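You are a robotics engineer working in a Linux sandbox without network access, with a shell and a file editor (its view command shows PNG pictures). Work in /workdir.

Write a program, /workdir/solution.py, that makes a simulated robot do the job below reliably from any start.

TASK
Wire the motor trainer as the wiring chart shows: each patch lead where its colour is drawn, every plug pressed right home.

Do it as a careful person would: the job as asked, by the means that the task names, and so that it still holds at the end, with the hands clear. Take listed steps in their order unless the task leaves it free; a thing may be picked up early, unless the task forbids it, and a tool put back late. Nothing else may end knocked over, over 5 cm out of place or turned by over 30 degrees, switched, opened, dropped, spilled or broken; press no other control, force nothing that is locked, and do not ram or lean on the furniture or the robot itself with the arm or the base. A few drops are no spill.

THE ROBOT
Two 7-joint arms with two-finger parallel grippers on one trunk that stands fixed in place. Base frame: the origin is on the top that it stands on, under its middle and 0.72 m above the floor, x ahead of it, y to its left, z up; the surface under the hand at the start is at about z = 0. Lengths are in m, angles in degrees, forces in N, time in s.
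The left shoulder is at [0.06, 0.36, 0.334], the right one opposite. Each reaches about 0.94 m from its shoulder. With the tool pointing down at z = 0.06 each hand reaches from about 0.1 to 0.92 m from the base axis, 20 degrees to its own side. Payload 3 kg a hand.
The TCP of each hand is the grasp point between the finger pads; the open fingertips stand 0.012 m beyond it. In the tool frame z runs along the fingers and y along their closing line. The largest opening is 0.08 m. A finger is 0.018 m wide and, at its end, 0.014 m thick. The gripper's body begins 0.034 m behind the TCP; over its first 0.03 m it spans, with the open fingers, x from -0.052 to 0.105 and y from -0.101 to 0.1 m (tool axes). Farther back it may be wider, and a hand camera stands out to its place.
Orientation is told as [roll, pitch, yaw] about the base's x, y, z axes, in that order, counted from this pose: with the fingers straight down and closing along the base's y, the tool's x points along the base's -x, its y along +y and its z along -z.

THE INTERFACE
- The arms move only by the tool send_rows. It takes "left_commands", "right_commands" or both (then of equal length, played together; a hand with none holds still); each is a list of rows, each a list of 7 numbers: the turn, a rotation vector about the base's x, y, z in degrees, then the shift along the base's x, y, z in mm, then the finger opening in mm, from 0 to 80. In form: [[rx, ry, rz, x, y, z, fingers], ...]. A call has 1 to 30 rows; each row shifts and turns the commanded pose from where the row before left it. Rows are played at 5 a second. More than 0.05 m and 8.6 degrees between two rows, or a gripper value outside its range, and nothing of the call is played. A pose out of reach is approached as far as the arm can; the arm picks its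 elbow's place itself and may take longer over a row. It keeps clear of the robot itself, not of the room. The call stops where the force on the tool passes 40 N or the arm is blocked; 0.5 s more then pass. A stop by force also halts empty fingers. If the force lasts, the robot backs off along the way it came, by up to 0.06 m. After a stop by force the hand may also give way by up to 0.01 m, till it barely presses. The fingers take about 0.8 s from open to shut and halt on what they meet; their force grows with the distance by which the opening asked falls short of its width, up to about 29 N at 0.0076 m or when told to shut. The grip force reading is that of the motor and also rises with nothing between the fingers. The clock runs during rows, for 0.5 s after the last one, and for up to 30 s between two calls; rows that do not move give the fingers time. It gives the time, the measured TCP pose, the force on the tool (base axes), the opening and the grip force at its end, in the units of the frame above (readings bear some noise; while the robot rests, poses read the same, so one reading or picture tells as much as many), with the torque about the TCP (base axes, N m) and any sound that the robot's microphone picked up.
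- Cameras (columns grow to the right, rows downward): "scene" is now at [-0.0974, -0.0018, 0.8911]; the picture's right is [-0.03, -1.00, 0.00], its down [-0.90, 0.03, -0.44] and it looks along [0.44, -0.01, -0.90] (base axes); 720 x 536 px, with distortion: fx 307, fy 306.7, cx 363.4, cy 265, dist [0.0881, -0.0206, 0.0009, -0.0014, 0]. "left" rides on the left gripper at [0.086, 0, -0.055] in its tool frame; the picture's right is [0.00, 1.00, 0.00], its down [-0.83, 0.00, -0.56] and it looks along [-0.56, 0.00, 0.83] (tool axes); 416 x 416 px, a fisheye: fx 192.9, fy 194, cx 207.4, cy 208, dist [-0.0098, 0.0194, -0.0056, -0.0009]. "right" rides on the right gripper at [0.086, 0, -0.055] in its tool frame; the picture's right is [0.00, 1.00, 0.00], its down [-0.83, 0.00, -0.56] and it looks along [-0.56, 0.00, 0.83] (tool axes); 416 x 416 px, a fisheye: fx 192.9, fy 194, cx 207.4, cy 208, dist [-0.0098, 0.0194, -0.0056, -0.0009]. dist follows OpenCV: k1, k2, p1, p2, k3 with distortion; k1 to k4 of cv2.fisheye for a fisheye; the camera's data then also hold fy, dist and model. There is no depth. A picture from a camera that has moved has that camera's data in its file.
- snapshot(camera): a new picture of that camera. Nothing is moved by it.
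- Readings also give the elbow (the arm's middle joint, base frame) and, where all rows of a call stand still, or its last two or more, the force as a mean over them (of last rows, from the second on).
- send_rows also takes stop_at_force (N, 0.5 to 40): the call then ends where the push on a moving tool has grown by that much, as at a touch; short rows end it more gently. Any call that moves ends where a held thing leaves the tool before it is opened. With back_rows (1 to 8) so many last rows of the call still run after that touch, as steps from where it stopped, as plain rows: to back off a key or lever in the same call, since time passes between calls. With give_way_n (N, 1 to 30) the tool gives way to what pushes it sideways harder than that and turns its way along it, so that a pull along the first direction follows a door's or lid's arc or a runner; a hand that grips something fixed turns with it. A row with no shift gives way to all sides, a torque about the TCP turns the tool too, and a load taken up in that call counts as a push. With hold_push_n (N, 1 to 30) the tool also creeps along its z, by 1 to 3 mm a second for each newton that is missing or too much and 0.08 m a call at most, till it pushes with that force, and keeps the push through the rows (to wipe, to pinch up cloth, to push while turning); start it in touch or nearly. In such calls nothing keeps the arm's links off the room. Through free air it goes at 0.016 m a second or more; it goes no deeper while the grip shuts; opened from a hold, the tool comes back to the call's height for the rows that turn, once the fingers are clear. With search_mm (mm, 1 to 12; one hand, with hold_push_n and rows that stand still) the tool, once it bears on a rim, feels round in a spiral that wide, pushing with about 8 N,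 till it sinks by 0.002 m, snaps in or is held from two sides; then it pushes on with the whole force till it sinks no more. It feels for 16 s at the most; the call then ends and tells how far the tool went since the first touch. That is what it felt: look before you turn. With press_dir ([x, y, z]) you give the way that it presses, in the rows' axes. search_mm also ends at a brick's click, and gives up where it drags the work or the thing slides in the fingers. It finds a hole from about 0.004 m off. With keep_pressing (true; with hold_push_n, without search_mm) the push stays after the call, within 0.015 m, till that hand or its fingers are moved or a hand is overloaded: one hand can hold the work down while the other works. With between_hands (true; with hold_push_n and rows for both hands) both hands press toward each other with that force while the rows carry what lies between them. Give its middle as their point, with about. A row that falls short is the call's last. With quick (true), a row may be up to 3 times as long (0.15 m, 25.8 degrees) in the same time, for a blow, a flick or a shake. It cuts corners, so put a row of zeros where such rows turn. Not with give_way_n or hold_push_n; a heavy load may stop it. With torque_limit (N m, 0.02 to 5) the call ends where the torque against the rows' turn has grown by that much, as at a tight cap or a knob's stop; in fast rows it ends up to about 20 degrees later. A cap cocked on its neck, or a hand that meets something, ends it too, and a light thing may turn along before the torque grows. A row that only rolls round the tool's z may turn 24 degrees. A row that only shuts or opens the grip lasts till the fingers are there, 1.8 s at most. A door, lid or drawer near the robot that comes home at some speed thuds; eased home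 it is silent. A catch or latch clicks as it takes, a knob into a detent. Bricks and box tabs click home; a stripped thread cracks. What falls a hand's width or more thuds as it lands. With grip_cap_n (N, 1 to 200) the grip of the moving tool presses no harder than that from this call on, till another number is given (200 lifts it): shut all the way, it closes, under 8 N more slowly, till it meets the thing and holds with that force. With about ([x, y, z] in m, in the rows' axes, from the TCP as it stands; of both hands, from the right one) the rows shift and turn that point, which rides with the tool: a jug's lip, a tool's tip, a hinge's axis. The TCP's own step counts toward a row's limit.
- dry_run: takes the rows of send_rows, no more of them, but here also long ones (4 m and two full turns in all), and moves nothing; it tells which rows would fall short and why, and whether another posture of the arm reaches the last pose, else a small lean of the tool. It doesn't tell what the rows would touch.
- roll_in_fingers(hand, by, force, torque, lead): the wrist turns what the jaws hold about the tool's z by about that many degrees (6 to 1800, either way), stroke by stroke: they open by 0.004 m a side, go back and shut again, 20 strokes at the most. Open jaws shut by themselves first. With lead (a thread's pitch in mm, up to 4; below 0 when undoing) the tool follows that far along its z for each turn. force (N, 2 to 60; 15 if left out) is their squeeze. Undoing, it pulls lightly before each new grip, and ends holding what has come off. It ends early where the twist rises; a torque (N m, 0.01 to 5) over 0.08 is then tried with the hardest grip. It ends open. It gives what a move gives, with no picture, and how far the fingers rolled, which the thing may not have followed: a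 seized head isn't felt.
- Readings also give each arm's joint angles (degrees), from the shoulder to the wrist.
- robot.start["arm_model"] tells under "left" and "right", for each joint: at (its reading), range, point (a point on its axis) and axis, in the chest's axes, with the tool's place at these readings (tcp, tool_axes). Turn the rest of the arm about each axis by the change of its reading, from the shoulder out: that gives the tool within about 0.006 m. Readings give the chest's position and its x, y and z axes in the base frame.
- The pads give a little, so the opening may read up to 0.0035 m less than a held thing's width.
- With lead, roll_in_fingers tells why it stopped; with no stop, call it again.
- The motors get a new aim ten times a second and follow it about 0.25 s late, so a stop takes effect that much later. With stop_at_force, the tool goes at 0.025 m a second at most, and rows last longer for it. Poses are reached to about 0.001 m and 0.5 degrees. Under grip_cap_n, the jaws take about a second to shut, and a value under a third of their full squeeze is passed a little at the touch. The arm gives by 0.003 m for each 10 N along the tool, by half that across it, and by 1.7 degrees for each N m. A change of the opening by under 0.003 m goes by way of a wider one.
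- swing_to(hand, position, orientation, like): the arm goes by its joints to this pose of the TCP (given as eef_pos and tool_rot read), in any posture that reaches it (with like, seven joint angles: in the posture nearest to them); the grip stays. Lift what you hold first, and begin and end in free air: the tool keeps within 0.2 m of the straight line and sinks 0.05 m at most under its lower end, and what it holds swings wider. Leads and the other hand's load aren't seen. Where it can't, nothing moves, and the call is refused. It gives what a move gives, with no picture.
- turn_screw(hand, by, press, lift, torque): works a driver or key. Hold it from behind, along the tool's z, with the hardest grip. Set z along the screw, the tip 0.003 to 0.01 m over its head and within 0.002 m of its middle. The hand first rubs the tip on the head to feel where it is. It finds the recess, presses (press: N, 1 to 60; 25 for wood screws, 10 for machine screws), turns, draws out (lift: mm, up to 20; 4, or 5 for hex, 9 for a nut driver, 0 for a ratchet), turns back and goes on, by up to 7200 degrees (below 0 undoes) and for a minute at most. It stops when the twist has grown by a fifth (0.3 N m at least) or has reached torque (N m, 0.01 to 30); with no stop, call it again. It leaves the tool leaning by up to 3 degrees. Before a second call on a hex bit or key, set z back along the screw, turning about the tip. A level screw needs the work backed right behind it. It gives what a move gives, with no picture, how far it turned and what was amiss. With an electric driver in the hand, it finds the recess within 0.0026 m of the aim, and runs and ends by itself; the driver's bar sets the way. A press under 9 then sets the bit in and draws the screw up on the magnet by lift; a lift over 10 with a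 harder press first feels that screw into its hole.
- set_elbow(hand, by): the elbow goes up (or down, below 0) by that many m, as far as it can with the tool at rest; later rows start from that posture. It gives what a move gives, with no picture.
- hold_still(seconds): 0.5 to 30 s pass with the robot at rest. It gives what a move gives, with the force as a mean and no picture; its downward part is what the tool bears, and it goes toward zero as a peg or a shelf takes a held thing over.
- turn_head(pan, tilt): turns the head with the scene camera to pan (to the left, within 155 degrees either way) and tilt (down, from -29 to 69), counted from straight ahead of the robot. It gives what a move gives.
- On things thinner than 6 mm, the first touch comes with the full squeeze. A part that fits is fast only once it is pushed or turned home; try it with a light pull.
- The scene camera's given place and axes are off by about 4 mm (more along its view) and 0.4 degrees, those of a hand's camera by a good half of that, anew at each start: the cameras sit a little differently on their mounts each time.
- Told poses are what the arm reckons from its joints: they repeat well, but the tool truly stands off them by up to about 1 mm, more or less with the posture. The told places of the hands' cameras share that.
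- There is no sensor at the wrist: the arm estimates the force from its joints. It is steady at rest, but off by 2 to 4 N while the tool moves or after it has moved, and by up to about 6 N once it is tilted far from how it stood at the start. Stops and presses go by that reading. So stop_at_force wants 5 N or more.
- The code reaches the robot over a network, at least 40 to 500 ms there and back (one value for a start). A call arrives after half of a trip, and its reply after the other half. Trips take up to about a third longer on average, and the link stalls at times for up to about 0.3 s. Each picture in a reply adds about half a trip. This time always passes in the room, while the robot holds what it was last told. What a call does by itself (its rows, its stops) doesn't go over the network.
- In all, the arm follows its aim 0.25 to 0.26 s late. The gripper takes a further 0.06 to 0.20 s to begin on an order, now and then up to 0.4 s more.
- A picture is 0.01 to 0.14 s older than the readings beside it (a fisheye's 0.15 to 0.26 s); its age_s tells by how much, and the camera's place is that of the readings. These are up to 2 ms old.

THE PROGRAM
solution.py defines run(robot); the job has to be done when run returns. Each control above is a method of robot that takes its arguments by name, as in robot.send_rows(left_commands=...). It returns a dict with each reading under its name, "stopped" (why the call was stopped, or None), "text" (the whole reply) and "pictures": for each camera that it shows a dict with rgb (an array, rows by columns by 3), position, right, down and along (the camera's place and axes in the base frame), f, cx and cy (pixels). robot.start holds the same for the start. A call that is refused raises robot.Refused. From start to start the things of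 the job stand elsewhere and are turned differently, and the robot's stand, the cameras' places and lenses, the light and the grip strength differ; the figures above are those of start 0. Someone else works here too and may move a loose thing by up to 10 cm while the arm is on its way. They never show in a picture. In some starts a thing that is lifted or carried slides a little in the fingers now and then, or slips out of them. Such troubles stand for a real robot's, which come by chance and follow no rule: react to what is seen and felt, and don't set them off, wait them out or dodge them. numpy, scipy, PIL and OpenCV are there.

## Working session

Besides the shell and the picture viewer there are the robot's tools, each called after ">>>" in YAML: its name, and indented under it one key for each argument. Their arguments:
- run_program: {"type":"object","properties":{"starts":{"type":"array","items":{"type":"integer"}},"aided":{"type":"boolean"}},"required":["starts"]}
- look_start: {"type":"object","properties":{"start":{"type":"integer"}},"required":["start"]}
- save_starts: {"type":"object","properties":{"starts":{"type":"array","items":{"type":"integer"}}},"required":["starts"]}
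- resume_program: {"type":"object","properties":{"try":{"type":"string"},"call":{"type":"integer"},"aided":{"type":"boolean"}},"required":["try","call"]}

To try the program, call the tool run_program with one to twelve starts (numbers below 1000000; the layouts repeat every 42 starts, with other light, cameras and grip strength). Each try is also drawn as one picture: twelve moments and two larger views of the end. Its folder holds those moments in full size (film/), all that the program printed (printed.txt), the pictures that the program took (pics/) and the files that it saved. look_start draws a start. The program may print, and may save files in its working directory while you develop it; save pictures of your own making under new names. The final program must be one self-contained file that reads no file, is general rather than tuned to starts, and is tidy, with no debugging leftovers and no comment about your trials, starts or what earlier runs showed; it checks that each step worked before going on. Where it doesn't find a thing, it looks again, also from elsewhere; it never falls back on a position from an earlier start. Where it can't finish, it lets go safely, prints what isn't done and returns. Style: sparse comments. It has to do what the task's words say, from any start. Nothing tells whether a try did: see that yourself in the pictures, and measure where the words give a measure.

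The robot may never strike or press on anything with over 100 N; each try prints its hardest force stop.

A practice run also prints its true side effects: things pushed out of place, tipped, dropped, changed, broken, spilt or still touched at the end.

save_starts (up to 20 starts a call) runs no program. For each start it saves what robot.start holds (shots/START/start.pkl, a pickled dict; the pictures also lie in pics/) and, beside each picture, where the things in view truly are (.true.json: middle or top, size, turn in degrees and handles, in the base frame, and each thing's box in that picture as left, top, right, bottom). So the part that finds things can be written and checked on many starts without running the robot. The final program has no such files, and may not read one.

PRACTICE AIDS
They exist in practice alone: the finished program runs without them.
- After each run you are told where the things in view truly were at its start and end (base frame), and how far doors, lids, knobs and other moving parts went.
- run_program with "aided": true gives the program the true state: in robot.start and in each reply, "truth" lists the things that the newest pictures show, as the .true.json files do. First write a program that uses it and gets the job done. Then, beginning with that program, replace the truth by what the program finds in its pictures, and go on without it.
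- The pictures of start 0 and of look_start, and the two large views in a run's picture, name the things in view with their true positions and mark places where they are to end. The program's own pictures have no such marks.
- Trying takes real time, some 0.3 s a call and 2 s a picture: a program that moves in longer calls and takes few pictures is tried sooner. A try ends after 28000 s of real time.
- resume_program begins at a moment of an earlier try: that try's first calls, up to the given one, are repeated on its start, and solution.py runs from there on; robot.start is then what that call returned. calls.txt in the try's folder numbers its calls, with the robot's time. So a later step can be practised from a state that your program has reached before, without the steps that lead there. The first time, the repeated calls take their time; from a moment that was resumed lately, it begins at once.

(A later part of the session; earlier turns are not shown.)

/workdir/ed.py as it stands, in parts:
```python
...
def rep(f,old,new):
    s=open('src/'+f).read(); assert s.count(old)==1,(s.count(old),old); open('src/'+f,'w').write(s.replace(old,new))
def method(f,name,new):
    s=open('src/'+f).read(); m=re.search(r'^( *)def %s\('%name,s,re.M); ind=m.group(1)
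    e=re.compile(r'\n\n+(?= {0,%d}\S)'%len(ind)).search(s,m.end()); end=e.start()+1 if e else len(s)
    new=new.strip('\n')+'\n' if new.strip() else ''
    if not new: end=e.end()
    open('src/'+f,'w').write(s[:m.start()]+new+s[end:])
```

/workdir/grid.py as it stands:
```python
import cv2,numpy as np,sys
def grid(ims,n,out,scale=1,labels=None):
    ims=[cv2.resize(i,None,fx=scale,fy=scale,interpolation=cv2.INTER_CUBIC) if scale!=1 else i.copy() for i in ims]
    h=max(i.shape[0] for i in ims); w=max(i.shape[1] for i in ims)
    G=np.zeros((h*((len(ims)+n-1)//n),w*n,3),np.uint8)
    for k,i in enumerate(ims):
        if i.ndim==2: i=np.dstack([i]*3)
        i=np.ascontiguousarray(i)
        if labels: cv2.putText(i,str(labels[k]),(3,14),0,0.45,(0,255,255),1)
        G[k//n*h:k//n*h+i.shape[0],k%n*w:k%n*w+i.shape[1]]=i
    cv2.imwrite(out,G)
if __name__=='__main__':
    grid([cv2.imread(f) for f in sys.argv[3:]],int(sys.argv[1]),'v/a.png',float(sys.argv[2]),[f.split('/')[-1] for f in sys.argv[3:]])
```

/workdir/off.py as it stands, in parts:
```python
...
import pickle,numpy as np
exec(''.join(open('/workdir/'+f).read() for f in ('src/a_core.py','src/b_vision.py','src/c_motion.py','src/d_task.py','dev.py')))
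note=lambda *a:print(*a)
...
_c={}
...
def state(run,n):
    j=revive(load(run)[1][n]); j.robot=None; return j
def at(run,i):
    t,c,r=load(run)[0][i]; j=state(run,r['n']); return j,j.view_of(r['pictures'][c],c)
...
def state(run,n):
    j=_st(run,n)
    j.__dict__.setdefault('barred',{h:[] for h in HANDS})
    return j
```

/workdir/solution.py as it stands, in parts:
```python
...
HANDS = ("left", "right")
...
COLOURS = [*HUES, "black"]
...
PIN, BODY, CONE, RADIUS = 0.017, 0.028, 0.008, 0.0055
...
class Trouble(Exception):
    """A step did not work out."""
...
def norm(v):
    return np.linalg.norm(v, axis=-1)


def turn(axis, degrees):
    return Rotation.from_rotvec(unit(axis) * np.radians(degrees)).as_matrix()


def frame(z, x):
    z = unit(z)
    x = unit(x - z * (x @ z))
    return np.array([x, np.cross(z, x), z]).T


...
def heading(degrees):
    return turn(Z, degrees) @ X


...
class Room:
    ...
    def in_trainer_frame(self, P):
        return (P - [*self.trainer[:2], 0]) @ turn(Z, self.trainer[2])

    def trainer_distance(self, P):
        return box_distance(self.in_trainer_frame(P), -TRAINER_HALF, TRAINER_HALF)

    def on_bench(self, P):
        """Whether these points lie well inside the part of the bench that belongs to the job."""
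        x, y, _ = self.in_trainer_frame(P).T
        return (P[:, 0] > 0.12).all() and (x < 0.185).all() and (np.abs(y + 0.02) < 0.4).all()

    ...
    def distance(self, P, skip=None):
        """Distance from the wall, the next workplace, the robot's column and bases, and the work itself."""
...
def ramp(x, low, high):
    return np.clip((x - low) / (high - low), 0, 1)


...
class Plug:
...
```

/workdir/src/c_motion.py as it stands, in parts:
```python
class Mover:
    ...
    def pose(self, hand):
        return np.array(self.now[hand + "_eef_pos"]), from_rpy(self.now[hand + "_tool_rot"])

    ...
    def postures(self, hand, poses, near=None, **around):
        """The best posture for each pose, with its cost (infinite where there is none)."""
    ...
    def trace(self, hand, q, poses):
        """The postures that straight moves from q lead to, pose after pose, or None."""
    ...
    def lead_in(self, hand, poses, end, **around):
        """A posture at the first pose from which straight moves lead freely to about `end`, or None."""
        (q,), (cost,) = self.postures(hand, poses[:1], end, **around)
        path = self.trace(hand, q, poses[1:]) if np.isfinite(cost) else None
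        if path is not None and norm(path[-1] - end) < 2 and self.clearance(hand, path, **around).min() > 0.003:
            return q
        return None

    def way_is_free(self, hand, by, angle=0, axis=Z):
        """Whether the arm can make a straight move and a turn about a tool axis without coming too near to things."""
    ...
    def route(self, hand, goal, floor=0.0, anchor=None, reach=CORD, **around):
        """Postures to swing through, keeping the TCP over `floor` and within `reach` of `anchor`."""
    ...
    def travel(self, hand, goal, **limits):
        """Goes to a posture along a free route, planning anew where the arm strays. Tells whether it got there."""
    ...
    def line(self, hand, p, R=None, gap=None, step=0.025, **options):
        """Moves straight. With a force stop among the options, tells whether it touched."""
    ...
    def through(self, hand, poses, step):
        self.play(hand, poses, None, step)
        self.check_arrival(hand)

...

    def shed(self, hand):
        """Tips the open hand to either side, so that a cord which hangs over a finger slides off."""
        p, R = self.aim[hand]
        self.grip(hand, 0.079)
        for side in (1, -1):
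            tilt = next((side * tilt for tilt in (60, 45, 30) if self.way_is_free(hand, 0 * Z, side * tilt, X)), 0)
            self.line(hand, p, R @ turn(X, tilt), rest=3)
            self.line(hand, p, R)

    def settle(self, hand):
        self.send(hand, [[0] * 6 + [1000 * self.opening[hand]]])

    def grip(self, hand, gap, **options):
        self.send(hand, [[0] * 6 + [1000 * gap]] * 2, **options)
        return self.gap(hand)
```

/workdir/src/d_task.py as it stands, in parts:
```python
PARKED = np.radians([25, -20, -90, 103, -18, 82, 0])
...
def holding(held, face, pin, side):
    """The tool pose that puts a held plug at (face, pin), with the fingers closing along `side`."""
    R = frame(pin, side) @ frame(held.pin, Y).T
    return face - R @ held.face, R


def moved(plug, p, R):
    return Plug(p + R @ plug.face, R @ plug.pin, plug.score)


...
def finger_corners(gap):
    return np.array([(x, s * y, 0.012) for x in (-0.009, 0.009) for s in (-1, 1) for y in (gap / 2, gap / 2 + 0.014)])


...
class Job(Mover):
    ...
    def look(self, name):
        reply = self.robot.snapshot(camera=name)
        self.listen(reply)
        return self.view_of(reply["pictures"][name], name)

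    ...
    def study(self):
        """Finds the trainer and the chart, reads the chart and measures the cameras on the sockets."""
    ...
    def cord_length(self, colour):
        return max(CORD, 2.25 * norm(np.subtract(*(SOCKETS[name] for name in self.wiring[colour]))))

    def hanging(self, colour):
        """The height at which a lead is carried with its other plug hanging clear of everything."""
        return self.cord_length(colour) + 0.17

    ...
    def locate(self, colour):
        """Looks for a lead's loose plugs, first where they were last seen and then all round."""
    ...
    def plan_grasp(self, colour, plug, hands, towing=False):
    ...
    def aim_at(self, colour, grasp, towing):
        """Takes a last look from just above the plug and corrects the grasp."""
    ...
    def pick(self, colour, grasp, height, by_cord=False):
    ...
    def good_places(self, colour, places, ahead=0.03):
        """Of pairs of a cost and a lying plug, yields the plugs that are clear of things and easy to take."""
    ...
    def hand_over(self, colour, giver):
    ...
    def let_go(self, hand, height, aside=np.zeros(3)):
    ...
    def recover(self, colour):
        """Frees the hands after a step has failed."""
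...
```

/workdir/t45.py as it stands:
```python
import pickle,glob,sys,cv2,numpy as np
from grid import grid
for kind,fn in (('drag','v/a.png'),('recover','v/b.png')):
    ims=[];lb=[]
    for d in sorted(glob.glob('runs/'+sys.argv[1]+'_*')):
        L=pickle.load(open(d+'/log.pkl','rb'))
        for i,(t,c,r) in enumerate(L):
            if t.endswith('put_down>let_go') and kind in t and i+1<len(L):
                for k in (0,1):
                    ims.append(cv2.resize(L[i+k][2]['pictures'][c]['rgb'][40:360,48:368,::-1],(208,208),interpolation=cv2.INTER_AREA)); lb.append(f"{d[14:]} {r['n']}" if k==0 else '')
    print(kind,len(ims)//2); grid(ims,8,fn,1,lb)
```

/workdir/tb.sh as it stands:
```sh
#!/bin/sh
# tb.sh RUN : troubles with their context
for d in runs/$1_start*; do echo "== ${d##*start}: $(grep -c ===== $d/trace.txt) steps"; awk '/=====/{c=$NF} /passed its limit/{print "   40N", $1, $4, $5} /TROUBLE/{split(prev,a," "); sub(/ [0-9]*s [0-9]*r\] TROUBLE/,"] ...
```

```bash
cd /workdir && python3 t45.py 042
```

```text
drag 17
recover 25
```

View /workdir/v/b.png

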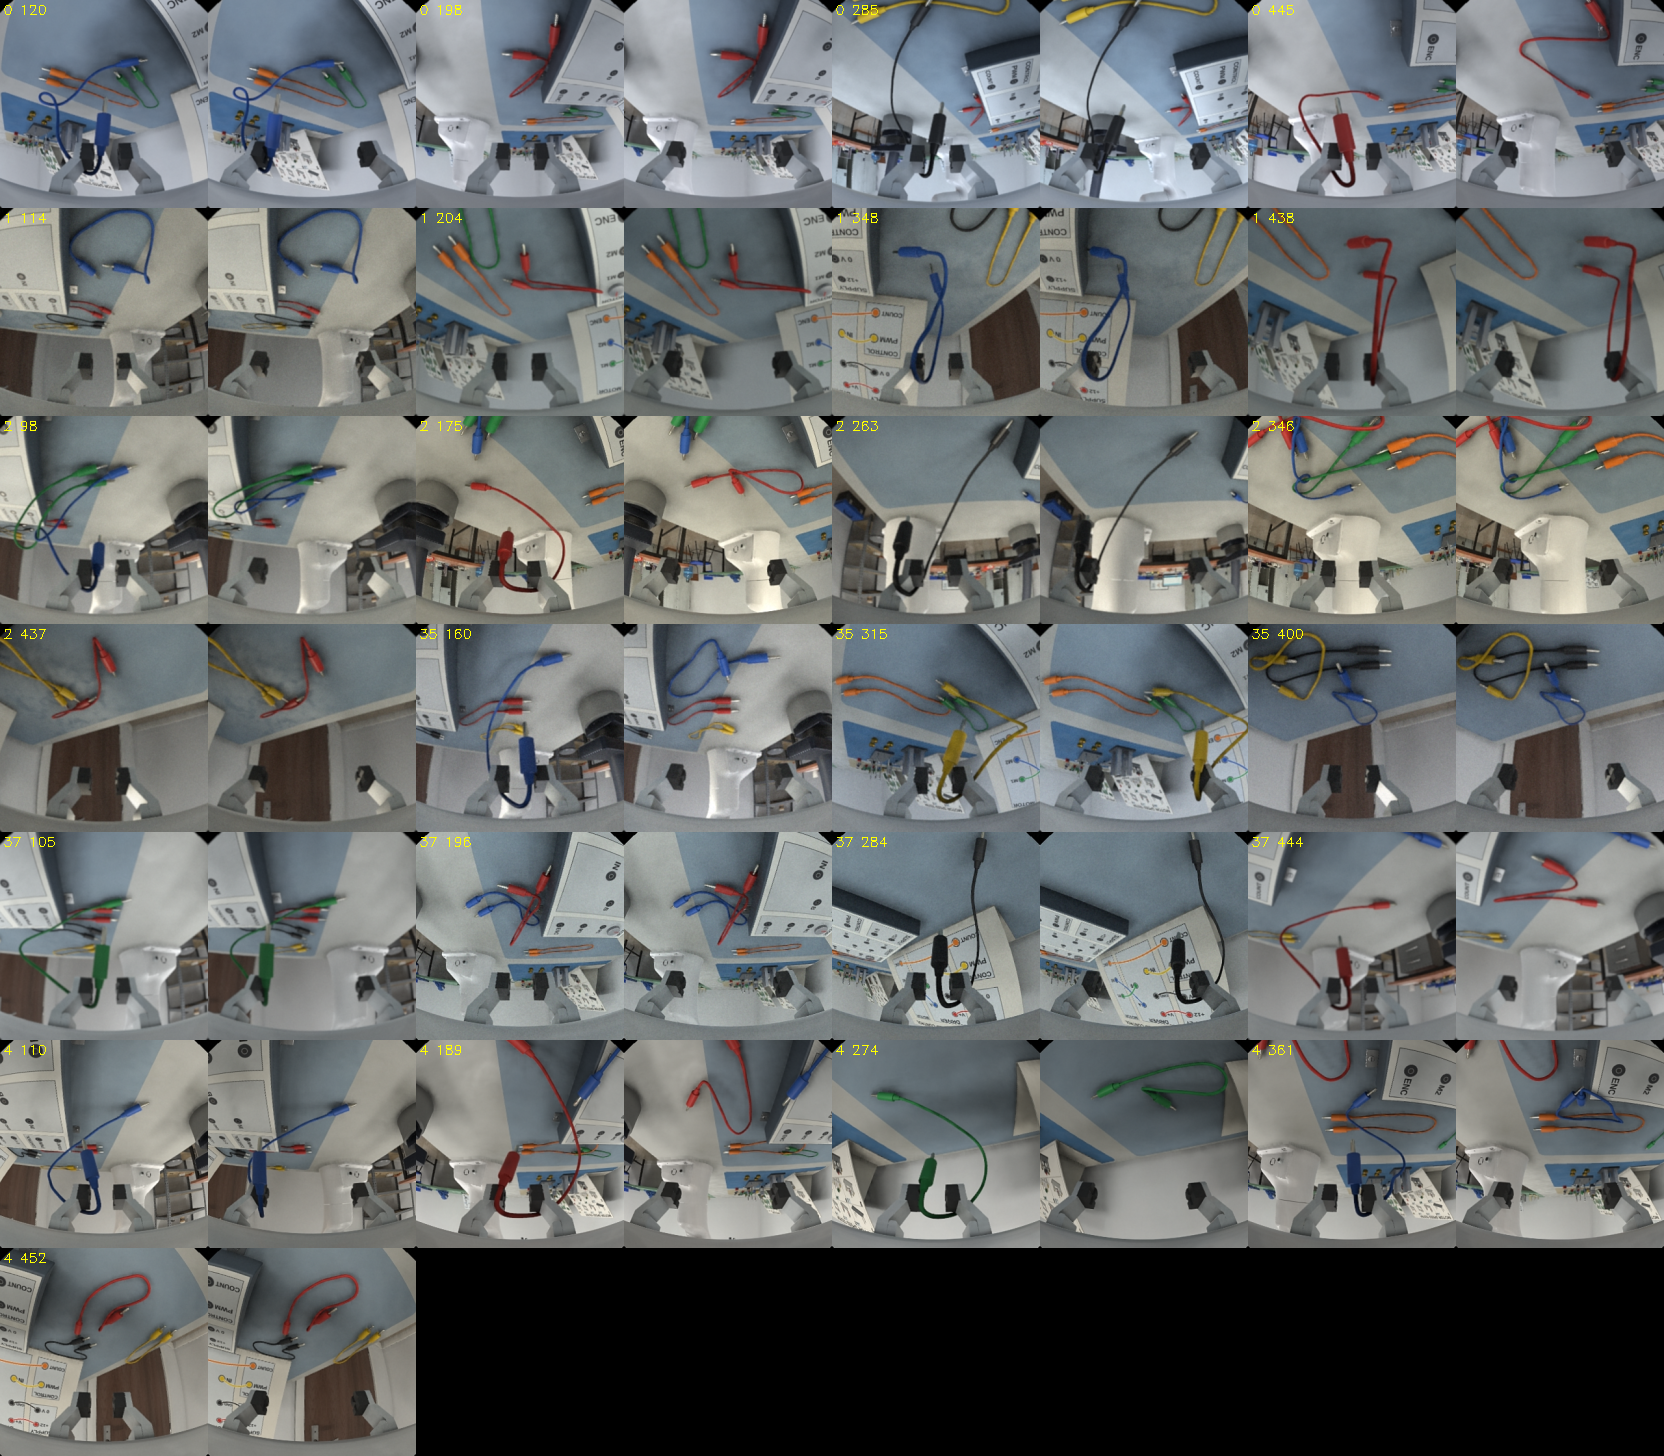

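```bash
cd /workdir && cp -r src src_v32 && cat > /tmp/e.py <<'EOF'
from ed import *
method('c_motion.py','shed','''
    def shed(self, hand):
        """Leans the open hand every way, so that a cord which hangs over a finger slides off."""
        p, R = self.aim[hand]
        upright = frame(-Z, R[:, 0])
        self.grip(hand, 0.079)
        for axis in (Y, X, -Y, -X, 0 * Z):
            for goal in (upright @ turn(axis, lean) for lean in (40, 25, 10)):
                spin = Rotation.from_matrix(self.aim[hand][1].T @ goal).as_rotvec(degrees=True)
                if self.way_is_free(hand, 0 * Z, norm(spin), spin):
                    self.line(hand, p, goal, rest=2)
                    break
''')
method('d_task.py','put_down','''
    def resting_places(self, colour, hand, hangs):
        """Places to lay the held plug, with their costs. A lead that hangs free may be laid out any way round."""
        here, tether = moved(self.held[hand], *self.pose(hand)), self.tether(colour)
        root = tether["anchor"] if tether else self.loose[colour][0].at(-BODY) if self.loose[colour] else here.at(-0.15)
        for _ in range(500):
            way, bend = heading(self.rng.uniform(0, 360)), self.rng.uniform(-1, 1)
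            away = self.rng.uniform(0.1, self.cord_length(colour) - (0.06 if tether else -0.12))
            plug = Plug(root * [1, 1, 0] + away * way + RADIUS * Z, turn(Z, bend * (180 if hangs else 60)) @ way)
            track = np.linspace(plug.at(-0.22) if hangs else here.face * [1, 1, 0], plug.face, 8)
            cost = 4 * norm(plug.face - here.face) + 0.3 * norm(plug.pin - here.pin) + (0 if hangs else bend ** 2)
            cost += ramp(norm((plug.face - self.arms[hand].points[1])[:2]), 0.38, 0.28)
            cost += ramp(abs(self.room.in_trainer_frame(plug.face)[1]), 0.28, 0.38)
            cost += not tether and self.room.trainer_distance(track).min() < 0
            if not hangs or (self.room.on_bench(track) and self.room.distance(track).min() > 0.03):
                yield cost, plug

    def put_down(self, colour, hand):
        """Lays the held plug where it is easy to take by its pin. The cord trails behind, on the hand's lower side."""
        held, tether = self.held[hand], self.tether(colour)
        height = max(self.pose(hand)[0][2] * (not tether), 0.12)
        hangs = height > self.cord_length(colour) + 0.04
        for place in self.good_places(colour, self.resting_places(colour, hand, hangs)):
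            side = np.cross(Z, place.pin)
            poses = [holding(held, place.face, turn(side, dip) @ place.pin, sign * side)
                     for dip in sorted(range(-90, 91, 15), key=abs) for sign in (-1, 1)]
            p, R = next((pose for pose in poses if pose[1][2, 2] < -0.8), min(poses, key=lambda pose: pose[1][2, 2]))
            ends = np.r_[finger_corners(0.02), held.at(np.array([PIN, 0, -BODY]))] @ R.T + p
            p = p + Z * (0.002 - (ends[:, 2] - np.r_[[0] * 8, 0.002, RADIUS, RADIUS]).min())
            (q,), (cost,) = self.postures(hand, [(p, R)], gap=0.02, other=PARKED)
            descent = [(p + (0.015 + up * (height - p[2] - 0.015)) * Z - 0.2 * hangs * back * place.pin, R)
                       for up, back in ((1, 1), (0.65, 1), (0.4, 0.6), (0.2, 0.2), (0, 0))]
            q = self.lead_in(hand, descent, q, gap=0.02) if np.isfinite(cost) else None
            if q is not None and self.travel(hand, q, floor=height - 0.05, **tether):
                self.through(hand, descent[1:], step=0.02)
                self.line(hand, p, stop_at_force=7)
                self.loose[colour].append(place)
                self.let_go(hand, 0.14)
                return
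        raise Trouble(f"no place to lay the {colour} plug")
''')
EOF
python3 - < /tmp/e.py && ./build.sh && cat > exp1.txt <<'EOF'
_shed = Job.shed
def shed_(self, hand):
    _shed(self, hand); self.settle(hand); self.look(hand)
Job.shed = shed_
def FIRST(job):
    job.study()
    cols = sorted(COLOURS, key=job.urgency)[:4]
    for k in range(6):
        colour = cols[k % 4]
        note('=====', colour)
        try:
            plugs = job.locate(colour)
            gs = [g for g in (job.plan_grasp(colour, p, HANDS) for p in plugs) if g]
            if not gs: continue
            g = job.aim_at(colour, min(gs, key=lambda g: g.cost), False)
            job.pick(colour, g, job.hanging(colour))
            job.hand_over(colour, g.hand)
            raise Trouble('test')
        except Trouble:
            job.recover(colour)
EOF
cat exp1.txt >> solution.py; cat off.py; cat t44.py; sh tb.sh 042 4 | head -20
```

```text
# offline access to a logged run: from off import *; job,view=at('runs/X',snap_index)
import pickle,numpy as np
exec(''.join(open('/workdir/'+f).read() for f in ('src/a_core.py','src/b_vision.py','src/c_motion.py','src/d_task.py','dev.py')))
note=lambda *a:print(*a)
np.set_printoptions(precision=4,suppress=True,linewidth=200,legacy='1.25')
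_c={}
def load(run):
    if run not in _c: _c[run]=pickle.load(open(run+'/log.pkl','rb')),pickle.load(open(run+'/states.pkl','rb'))
    return _c[run]
def state(run,n):
    j=revive(load(run)[1][n]); j.robot=None; return j
def at(run,i):
    t,c,r=load(run)[0][i]; j=state(run,r['n']); return j,j.view_of(r['pictures'][c],c)
_st=state
def state(run,n):
    j=_st(run,n)
    j.__dict__.setdefault('barred',{h:[] for h in HANDS})
    return j
from off import *
from off import _c
import glob,re,sys
for run in sys.argv[1:]:
    L,S=load(run)
    T=open(run+'/trace.txt').read().split('\n'); col=None; cols={}
    for l in T:
        if '=====' in l: col=l.split()[-1]
        m=re.search(r'\] snap (\d+)',l)
        if m: cols[int(m.group(1))]=col
    out=[]
    for i,(t,c,r) in enumerate(L):
        if t=='insert>feel_home':
            j=state(run,r['n']); colour=cols[i]; p=j.pose(c)[0]
            socket=min(NAMES,key=lambda n:norm((j.room.socket(n)-p)[:2]))
            ds=[]
            def li(hand,poses,end,**a):
                (q,),(cost,)=j.postures(hand,poses[:1],end,**a)
                path=j.trace(hand,q,poses[1:]) if np.isfinite(cost) else None
                if path is not None and j.clearance(hand,path,**a).min()>0.003:
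                    ds.append(round(float(norm(path[-1]-end)),1))
                    return q if ds[-1]<2 else None
            j.lead_in=li; j.travel=lambda *a,**k:True; j.line=j.through=j.check_hold=lambda *a,**k:None
            j.go_over=lambda *a,**k:ds.append('over')
            (j.draw_in if j.seated(colour) else j.trail)(colour,c,socket)
            out.append(f"{socket}{'*' if j.seated(colour) else ''}{c[0]}:{ds[:4]}{ds[-1:] if len(ds)>4 else ''}")
    print(run[5:],*out,flush=True); _c.clear()
== 0: 10 steps
blue [112] test < FIRST>hand_over>travel><genexpr>
red [153] the red plug was missed < FIRST>drag_by_cord>pick>grip
red [190] test < FIRST>hand_over>travel><genexpr>
black [277] test < FIRST>hand_over>travel><genexpr>
== 1: 10 steps
blue [65] the left arm did not get where it was sent < FIRST>drag_by_cord>put_down>travel><genexpr>
blue [106] test < FIRST>hand_over>travel><genexpr>
red [195] test < FIRST>hand_over>travel><genexpr>
blue [340] test < FIRST>hand_over>travel><genexpr>
== 2: 10 steps
blue [53] the blue lead cannot be taken anywhere < snap
blue [90] test < FIRST>hand_over>travel><genexpr>
red [130] the fingers met something beside the red plug < FIRST>drag_by_cord>pick>line
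red [167] test < FIRST>hand_over>travel><genexpr>
== 35: 10 steps
blue [152] test < FIRST>hand_over>travel><genexpr>
green [223] the green plug is not where it was < snap
yellow [307] test < FIRST>hand_over>travel><genexpr>
blue [351] the blue plug was missed < FIRST>drag_by_cord>pick>grip
```

```bash
cd /workdir && cat > t46.py <<'EOF'
from off import *
from off import _c
import glob,re,sys,time
for run in sorted(glob.glob('runs/042_*'))[:4]:
    for l in open(run+'/trace.txt'):
        if '=====' in l: col=l.split()[-1]
        if 'TROUBLE test' in l:
            n=int(l[1:].split()[0]); j=state(run,n); h=list(j.held)[0]; t=time.time()
            tr=[]
            def travel(hand,q,**k):
                r=j.route(hand,q,**k); tr.append(r is not None); return r is not None
            j.travel=travel; j.line=j.let_go=lambda *a,**k:None
            def th(hand,poses,step): print('  ',[np.round(p,2).tolist() for p,_ in poses[::3]],poses[0][1][2].round(2),end=' ')
            j.through=th
            try: j.put_down(col,h); print(run[5:],n,col,h,tr,round(time.time()-t,1))
            except Trouble as e: print(run,n,'FAIL',e,tr,round(time.time()-t,1))
    _c.clear()
EOF
python3 t46.py
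```

```text
   [[0.23, 0.0, 0.32], [0.2, -0.19, 0.05]] [ 0.5  -0.   -0.87] 042_start0 112 blue left [True] 1.5
   [[0.45, 0.19, 0.31], [0.29, 0.3, 0.05]] [ 0.5   0.   -0.87] 042_start0 190 red left [True] 1.3
runs/042_start0 277 FAIL no place to lay the black plug [] 0.9
   [[0.23, 0.11, 0.31], [0.17, -0.09, 0.05]] [ 0.5   0.   -0.87] 042_start0 437 red left [True] 2.5
   [[0.52, -0.28, 0.3], [0.35, -0.17, 0.05]] [ 0.5   0.   -0.87] 042_start1 106 blue right [True] 1.3
   [[0.52, 0.3, 0.31], [0.35, 0.21, 0.05]] [ 0.5  -0.   -0.87] 042_start1 195 red left [True] 1.2
   [[0.24, 0.18, 0.3], [0.21, -0.02, 0.05]] [ 0.5  -0.   -0.87] 042_start1 340 blue right [True] 1.3
   [[0.29, -0.19, 0.32], [0.49, -0.21, 0.05]] [ 0.5  -0.   -0.87] 042_start1 429 red left [True] 1.9
   [[0.35, -0.26, 0.32], [0.21, -0.11, 0.05]] [ 0.5   0.   -0.87] 042_start2 90 blue right [True] 1.2
   [[0.38, -0.19, 0.31], [0.18, -0.16, 0.05]] [ 0.5  -0.   -0.87] 042_start2 167 red left [True] 1.1
   [[0.26, 0.32, 0.32], [0.46, 0.31, 0.05]] [ 0.5  -0.   -0.87] 042_start2 255 black right [True] 1.9
   [[0.4, -0.2, 0.32], [0.2, -0.19, 0.05]] [ 0.5   0.   -0.87] 042_start2 338 blue left [True] 1.2
   [[0.49, -0.37, 0.32], [0.44, -0.18, 0.05]] [ 0.5   0.   -0.87] 042_start2 429 red right [True] 1.2
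   [[0.33, -0.16, 0.32], [0.42, -0.34, 0.05]] [ 0.5   0.   -0.87] 042_start35 152 blue right [True] 1.0
   [[0.37, -0.19, 0.31], [0.17, -0.17, 0.05]] [ 0.5   0.   -0.87] 042_start35 307 yellow left [True] 1.0
   [[0.41, -0.19, 0.3], [0.22, -0.14, 0.05]] [ 0.5   0.   -0.87] 042_start35 391 blue right [True] 1.2
```

```bash
cd /workdir && cat > /tmp/t.py <<'EOF'
from off import *
j=state('runs/042_start0',277); h=list(j.held)[0]; print(h,j.pose(h),j.loose['black'] and j.loose['black'][0].face, j.room.trainer, j.room.chart)
P=list(j.resting_places('black',h,True)); print(len(P))
G=list(j.good_places('black',P)); print(len(G)); print([(g.face[:2].round(2).tolist(),g.pin[:2].round(1).tolist()) for g in G])
EOF
python3 - < /tmp/t.py
```

```text
right (array([ 0.3884, -0.021 ,  0.4645]), array([[-0.6517,  0.6644, -0.3658],
       [ 0.4598,  0.7297,  0.5062],
       [ 0.6032,  0.1617, -0.781 ]])) [0.3656 0.2728 0.0056] [ 0.3644  0.0208 -0.0857] [ 0.4993  0.0413 -2.6299]
21
10
[([0.22, 0.13], [0.1, -1.0]), ([0.17, 0.17], [-0.2, -1.0]), ([0.23, 0.17], [0.4, 0.9]), ([0.13, 0.07], [-0.2, 1.0]), ([0.42, 0.37], [1.0, 0.1]), ([0.52, 0.39], [1.0, 0.1]), ([0.38, 0.37], [1.0, 0.1]), ([0.29, 0.36], [0.7, 0.7]), ([0.25, 0.34], [-1.0, 0.1]), ([0.24, 0.28], [-1.0, -0.0])]
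```

```bash
cd /workdir && cat > /tmp/e.py <<'EOF'
from ed import *
rep('d_task.py','''        root = tether["anchor"] if tether else self.loose[colour][0].at(-BODY) if self.loose[colour] else here.at(-0.15)
        for _ in range(500):
''','''        root = self.loose[colour][0].at(-BODY) if self.loose[colour] else here.at(-0.15)
        root = here.face if hangs else tether.get("anchor", root)
        for _ in range(2000 if hangs else 500):
''')
EOF
python3 - < /tmp/e.py && python3 t46.py && ./build.sh && cat exp1.txt >> solution.py
```

```text
   [[0.42, -0.15, 0.32], [0.22, -0.13, 0.05]] [ 0.5  -0.   -0.87] 042_start0 112 blue left [True] 1.6
   [[0.23, 0.03, 0.31], [0.18, -0.16, 0.05]] [ 0.5  -0.   -0.87] 042_start0 190 red left [True] 1.8
   [[0.48, -0.24, 0.32], [0.3, -0.17, 0.05]] [ 0.5   0.   -0.87] 042_start0 277 black right [True] 4.1
   [[0.44, -0.16, 0.31], [0.24, -0.17, 0.05]] [ 0.5  -0.   -0.87] 042_start0 437 red left [True] 1.6
   [[0.26, 0.29, 0.3], [0.46, 0.3, 0.05]] [ 0.5   0.   -0.87] 042_start1 106 blue right [True] 1.7
   [[0.26, -0.26, 0.31], [0.45, -0.18, 0.05]] [ 0.5  -0.   -0.87] 042_start1 195 red left [True] 2.2
   [[0.44, -0.39, 0.3], [0.46, -0.19, 0.05]] [ 0.5  -0.   -0.87] 042_start1 340 blue right [True] 1.8
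   [[0.26, -0.24, 0.32], [0.46, -0.24, 0.05]] [ 0.5   0.   -0.87] 042_start1 429 red left [True] 3.1
   [[0.22, 0.22, 0.32], [0.21, 0.02, 0.05]] [ 0.5  -0.   -0.87] 042_start2 90 blue right [True] 1.5
   [[0.23, 0.1, 0.31], [0.2, -0.09, 0.05]] [ 0.5  -0.   -0.87] 042_start2 167 red left [True] 2.4
   [[0.32, -0.19, 0.32], [0.5, -0.28, 0.05]] [ 0.5  -0.   -0.87] 042_start2 255 black right [True] 5.5
   [[0.5, 0.34, 0.32], [0.34, 0.21, 0.05]] [ 0.5  -0.   -0.87] 042_start2 338 blue left [True] 1.7
   [[0.23, -0.1, 0.32], [0.18, 0.09, 0.05]] [ 0.5   0.   -0.87] 042_start2 429 red right [True] 2.1
   [[0.47, 0.18, 0.32], [0.28, 0.26, 0.05]] [ 0.5  -0.   -0.87] 042_start35 152 blue right [True] 1.6
   [[0.39, -0.2, 0.31], [0.19, -0.16, 0.05]] [ 0.5   0.   -0.87] 042_start35 307 yellow left [True] 1.3
   [[0.44, -0.21, 0.3], [0.25, -0.14, 0.05]] [ 0.5  -0.   -0.87] 042_start35 391 blue right [True] 3.9
```

>>> run_program:
  starts: [0,1,35,37]

```text
start 0: the program ran to its end; ended at 637 s after 347 calls; force stops 0; side effects: none; picture: runs/043_start0/film.png
truly, at the start (base frame, m): red patch lead middle [0.308, 0.2, 0.004]; red banana plug middle [0.213, 0.205, 0.006], turned -77.0 degrees; red banana plug middle [0.22, 0.176, 0.006], turned -77.0 degrees; black patch lead middle [0.439, 0.251, 0.003]; black banana plug middle [0.346, 0.259, 0.006], turned -85.0 degrees; black banana plug middle [0.348, 0.229, 0.006], turned -85.0 degrees; yellow patch lead middle [0.28, 0.226, 0.003]; yellow banana plug middle [0.212, 0.289, 0.006], turned -124.0 degrees; yellow banana plug middle [0.195, 0.264, 0.006], turned -124.0 degrees; blue patch lead middle [0.291, -0.125, 0.003]; blue banana plug middle [0.205, -0.088, 0.006], turned -87.0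 degrees; blue banana plug middle [0.207, -0.118, 0.006], turned -87.0 degrees; green patch lead middle [0.464, -0.223, 0.003]; green banana plug middle [0.376, -0.189, 0.006], turned -102.0 degrees; green banana plug middle [0.37, -0.218, 0.006], turned -102.0 degrees; orange patch lead middle [0.39, -0.275, 0.002]
truly, at the end (base frame, m): red patch lead middle [0.144, 0.032, 0.009]; red banana plug middle [0.191, -0.084, 0.007], turned 44.0 degrees; red banana plug middle [0.177, 0.118, 0.006], turned 45.0 degrees; black patch lead middle [0.297, -0.155, 0.017]; black banana plug middle [0.189, -0.194, 0.006], turned 58.0 degrees; black banana plug middle [0.422, -0.185, 0.006], turned 61.0 degrees; yellow patch lead middle [0.282, 0.229, 0.003]; yellow banana plug middle [0.212, 0.289, 0.006], turned -124.0 degrees; yellow banana plug middle [0.195, 0.264, 0.006], turned -123.0 degrees; blue patch lead middle [0.243, 0.167, 0.007]; blue banana plug middle [0.36, 0.17, 0.006], turned 118.0 degrees; blue banana plug middle [0.202, 0.212, 0.006], turned 101.0 degrees; green patch lead middle [0.322, 0.033, 0.044]; green banana plug middle [0.372, 0.031, 0.042], turned 169.0 degrees; green banana plug middle [0.393, 0.016, 0.043], turned 28.0 degrees; orange patch lead middle [0.389, -0.274, 0.002]

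start 1: the program ran to its end; ended at 695 s after 357 calls; force stops 0; side effects: none; picture: runs/043_start1/film.png
truly, at the start (base frame, m): red patch lead middle [0.278, 0.164, 0.003]; red banana plug middle [0.199, 0.197, 0.006], turned -122.0 degrees; red banana plug middle [0.183, 0.172, 0.006], turned -122.0 degrees; black patch lead middle [0.277, 0.247, 0.005]; black banana plug middle [0.186, 0.274, 0.006], turned -92.0 degrees; black banana plug middle [0.185, 0.244, 0.006], turned -92.0 degrees; yellow patch lead middle [0.351, 0.318, 0.003]; yellow banana plug middle [0.259, 0.299, 0.006], turned -69.0 degrees; yellow banana plug middle [0.27, 0.271, 0.006], turned -69.0 degrees; blue patch lead middle [0.247, -0.093, 0.003]; blue banana plug middle [0.187, -0.033, 0.006], turned -88.0 degrees; blue banana plug middle [0.188, -0.063, 0.006], turned -88.0 degrees; green patch lead middle [0.259, -0.208, 0.003]; green banana plug middle [0.19, -0.146, 0.006], turned -124.0 degrees; green banana plug middle [0.173, -0.17, 0.006], turned -124.0 degrees; orange patch lead middle [0.369, -0.292, 0.002]
truly, at the end (base frame, m): red patch lead middle [0.328, 0.264, 0.016]; red banana plug middle [0.421, 0.22, 0.006], turned -2.0 degrees; red banana plug middle [0.287, 0.359, 0.009], turned 158.0 degrees; black patch lead middle [0.115, 0.054, 0.008]; black banana plug middle [0.179, 0.027, 0.007], turned -136.0 degrees; black banana plug middle [0.202, 0.088, 0.007], turned -66.0 degrees; yellow patch lead middle [0.351, 0.318, 0.003]; yellow banana plug middle [0.259, 0.299, 0.006], turned -69.0 degrees; yellow banana plug middle [0.271, 0.271, 0.006], turned -69.0 degrees; blue patch lead middle [0.159, -0.134, 0.004]; blue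 banana plug middle [0.223, -0.215, 0.006], turned 93.0 degrees; blue banana plug middle [0.189, -0.052, 0.006], turned -143.0 degrees; green patch lead middle [0.338, 0.225, 0.011]; green banana plug middle [0.413, 0.284, 0.006], turned 77.0 degrees; green banana plug middle [0.227, 0.26, 0.006], turned -122.0 degrees; orange patch lead middle [0.369, -0.292, 0.002]

start 35: the program ran to its end; ended at 656 s after 307 calls; force stops 0; side effects: none; picture: runs/043_start35/film.png
truly, at the start (base frame, m): red patch lead middle [0.227, 0.12, 0.003]; red banana plug middle [0.153, 0.077, 0.006], turned -70.0 degrees; red banana plug middle [0.163, 0.049, 0.006], turned -70.0 degrees; black patch lead middle [0.439, 0.229, 0.003]; black banana plug middle [0.359, 0.279, 0.006], turned -113.0 degrees; black banana plug middle [0.348, 0.251, 0.006], turned -113.0 degrees; yellow patch lead middle [0.303, 0.214, 0.004]; yellow banana plug middle [0.249, 0.214, 0.006], turned -127.0 degrees; yellow banana plug middle [0.231, 0.19, 0.006], turned -127.0 degrees; blue patch lead middle [0.293, -0.12, 0.003]; blue banana plug middle [0.204, -0.096, 0.006], turned -76.0 degrees; blue banana plug middle [0.211, -0.125, 0.006], turned -76.0 degrees; green patch lead middle [0.428, -0.23, 0.003]; green banana plug middle [0.338, -0.202, 0.006], turned -98.0 degrees; green banana plug middle [0.334, -0.232, 0.006], turned -98.0 degrees; orange patch lead middle [0.292, -0.259, 0.002]
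truly, at the end (base frame, m): red patch lead middle [0.315, 0.267, 0.009]; red banana plug middle [0.414, 0.182, 0.006], turned -118.0 degrees; red banana plug middle [0.221, 0.225, 0.008], turned 178.0 degrees; black patch lead middle [0.439, 0.229, 0.003]; black banana plug middle [0.36, 0.279, 0.006], turned -113.0 degrees; black banana plug middle [0.351, 0.256, 0.006], turned -116.0 degrees; yellow patch lead middle [0.401, 0.285, 0.014]; yellow banana plug middle [0.469, 0.269, 0.006], turned -18.0 degrees; yellow banana plug middle [0.345, 0.242, 0.006], turned -134.0 degrees; blue patch lead middle [0.157, 0.058, 0.01]; blue banana plug middle [0.215, -0.045, 0.006], turned 60.0 degrees; blue banana plug middle [0.173, 0.135, 0.006], turned 53.0 degrees; green patch lead middle [0.428, -0.23, 0.003]; green banana plug middle [0.338, -0.202, 0.006], turned -98.0 degrees; green banana plug middle [0.334, -0.232, 0.006], turned -98.0 degrees; orange patch lead middle [0.292, -0.259, 0.002]

start 37: the program ran to its end; ended at 641 s after 324 calls; force stops 0; side effects: none; picture: runs/043_start37/film.png
truly, at the start (base frame, m): red patch lead middle [0.288, 0.158, 0.003]; red banana plug middle [0.197, 0.159, 0.006], turned -88.0 degrees; red banana plug middle [0.198, 0.129, 0.006], turned -88.0 degrees; black patch lead middle [0.305, 0.198, 0.003]; black banana plug middle [0.227, 0.231, 0.006], turned -123.0 degrees; black banana plug middle [0.211, 0.206, 0.006], turned -123.0 degrees; yellow patch lead middle [0.301, 0.342, 0.003]; yellow banana plug middle [0.212, 0.312, 0.006], turned -63.0 degrees; yellow banana plug middle [0.226, 0.286, 0.006], turned -63.0 degrees; blue patch lead middle [0.224, -0.069, 0.003]; blue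 banana plug middle [0.147, -0.042, 0.006], turned -59.0 degrees; blue banana plug middle [0.162, -0.067, 0.006], turned -59.0 degrees; green patch lead middle [0.325, -0.13, 0.003]; green banana plug middle [0.23, -0.138, 0.006], turned -64.0 degrees; green banana plug middle [0.244, -0.165, 0.006], turned -64.0 degrees; orange patch lead middle [0.381, -0.251, 0.002]
truly, at the end (base frame, m): red patch lead middle [0.208, 0.07, 0.01]; red banana plug middle [0.163, 0.177, 0.006], turned 157.0 degrees; red banana plug middle [0.16, -0.021, 0.006], turned -98.0 degrees; black patch lead middle [0.414, -0.291, 0.006]; black banana plug middle [0.295, -0.3, 0.006], turned 99.0 degrees; black banana plug middle [0.408, -0.207, 0.006], turned 87.0 degrees; yellow patch lead middle [0.301, 0.342, 0.003]; yellow banana plug middle [0.212, 0.312, 0.006], turned -63.0 degrees; yellow banana plug middle [0.226, 0.286, 0.006], turned -63.0 degrees; blue patch lead middle [0.414, -0.211, 0.005]; blue banana plug middle [0.515, -0.212, 0.006], turned -175.0 degrees; blue banana plug middle [0.321, -0.285, 0.006], turned 86.0 degrees; green patch lead middle [0.431, -0.31, 0.006]; green banana plug middle [0.443, -0.193, 0.006], turned -115.0 degrees; green banana plug middle [0.323, -0.413, 0.006], turned -35.0 degrees; orange patch lead middle [0.381, -0.251, 0.002]
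```

```bash
cd /workdir && python3 t45.py 043; sh tb.sh 043 | grep -v 'test <'
```

```text
drag 0
== 0: 6 steps
== 1: 6 steps
yellow [222] the yellow plug is not to be seen in the hand < in
== 35: 6 steps
green [151] the green plug is not where it was < snap
== 37: 6 steps
green [269] the fingers met something beside the green plug < FIRST>pick>lineTraceback (most recent call last):
  File "/workdir/t45.py", line 11, in <module>
    print(kind,len(ims)//2); grid(ims,8,fn,1,lb)
                             ~~~~^^^^^^^^^^^^^^^
  File "/workdir/grid.py", line 4, in grid
    h=max(i.shape[0] for i in ims); w=max(i.shape[1] for i in ims)
ValueError: max() iterable argument is empty
```

View /workdir/v/b.png

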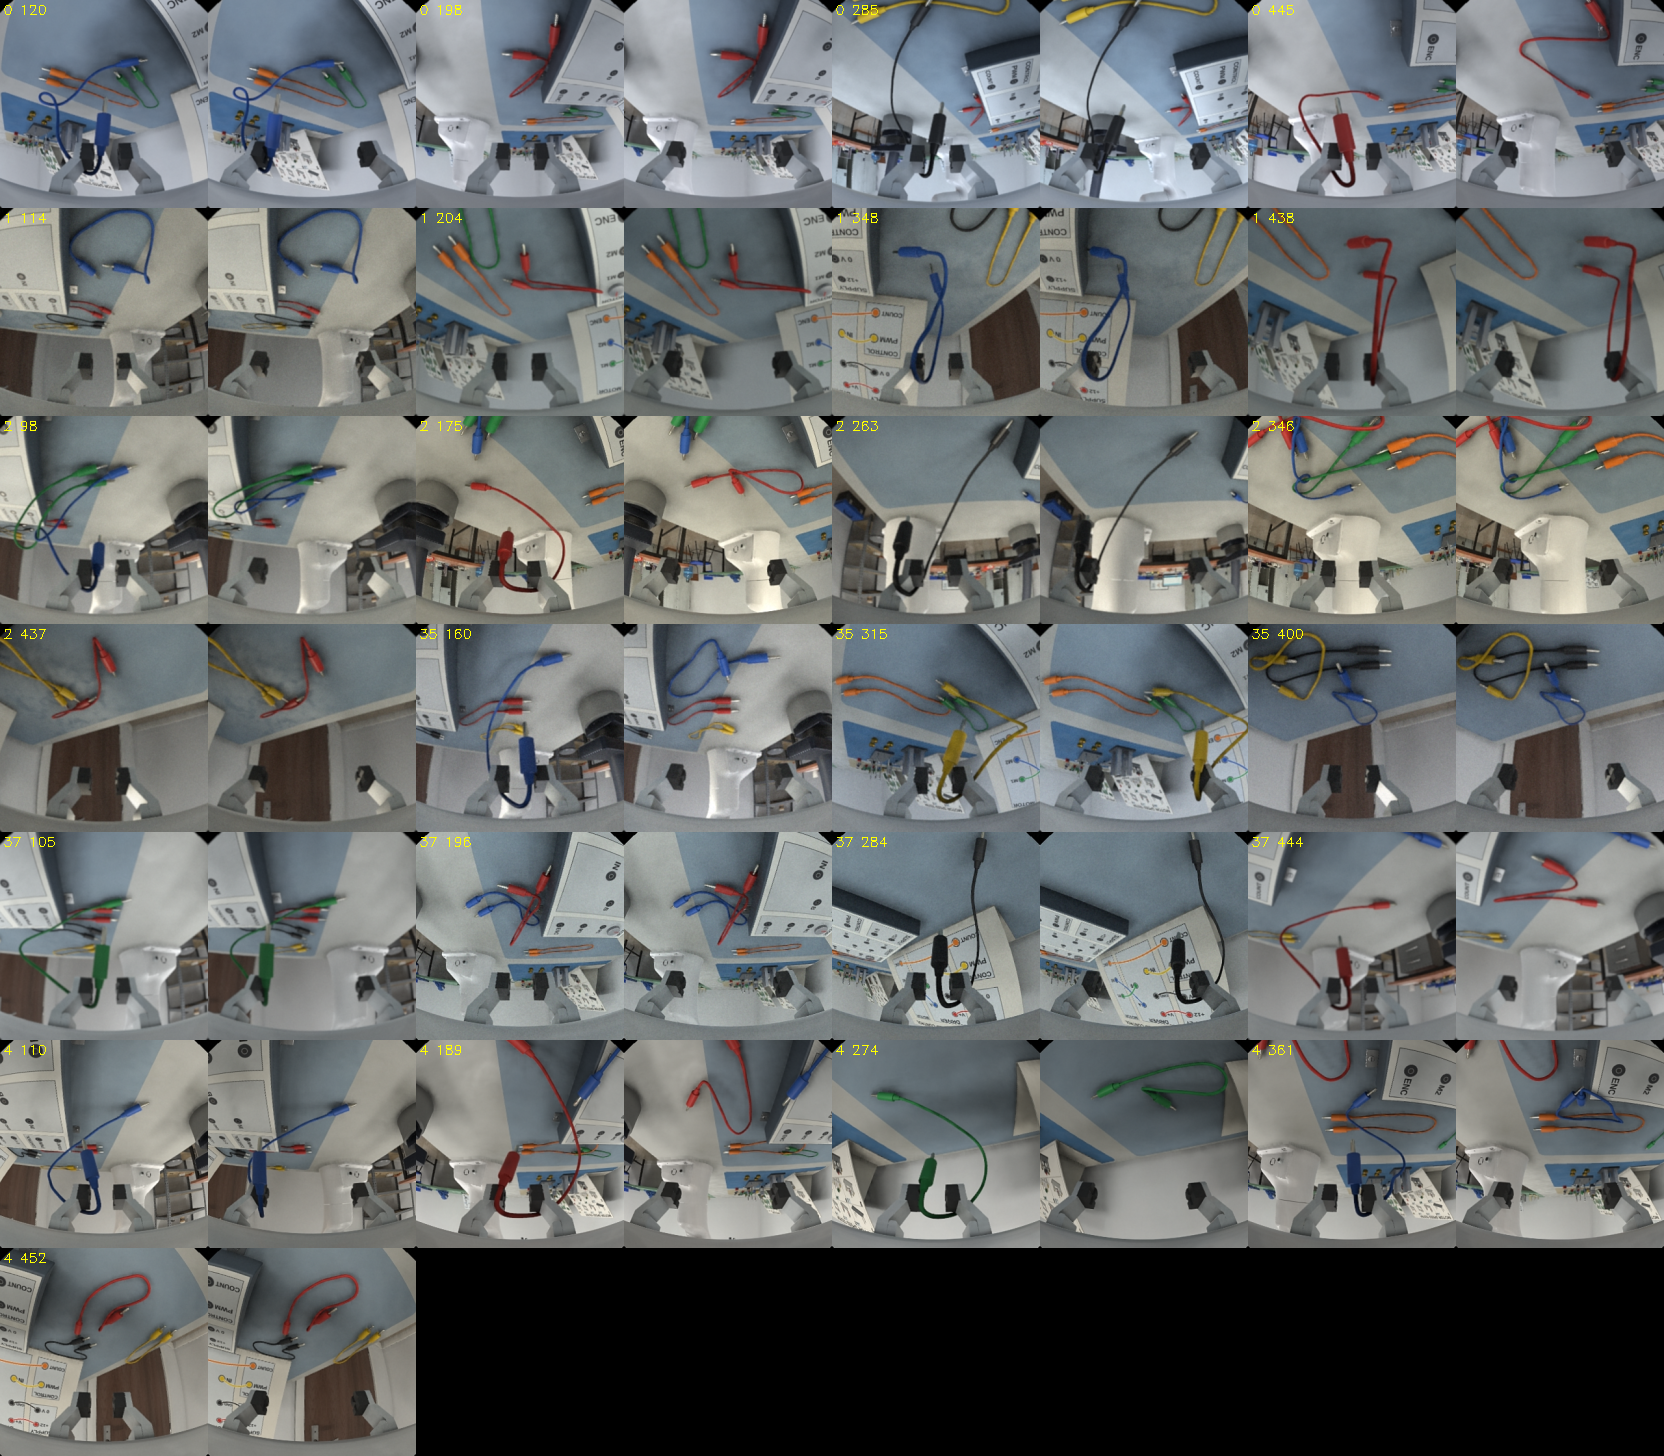

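```bash
cd /workdir && sed -i 's/; grid(ims,8,fn,1,lb)/; ims and grid(ims,8,fn,0.85,lb)/' t45.py && python3 t45.py 043
```

```text
drag 0
recover 22
```

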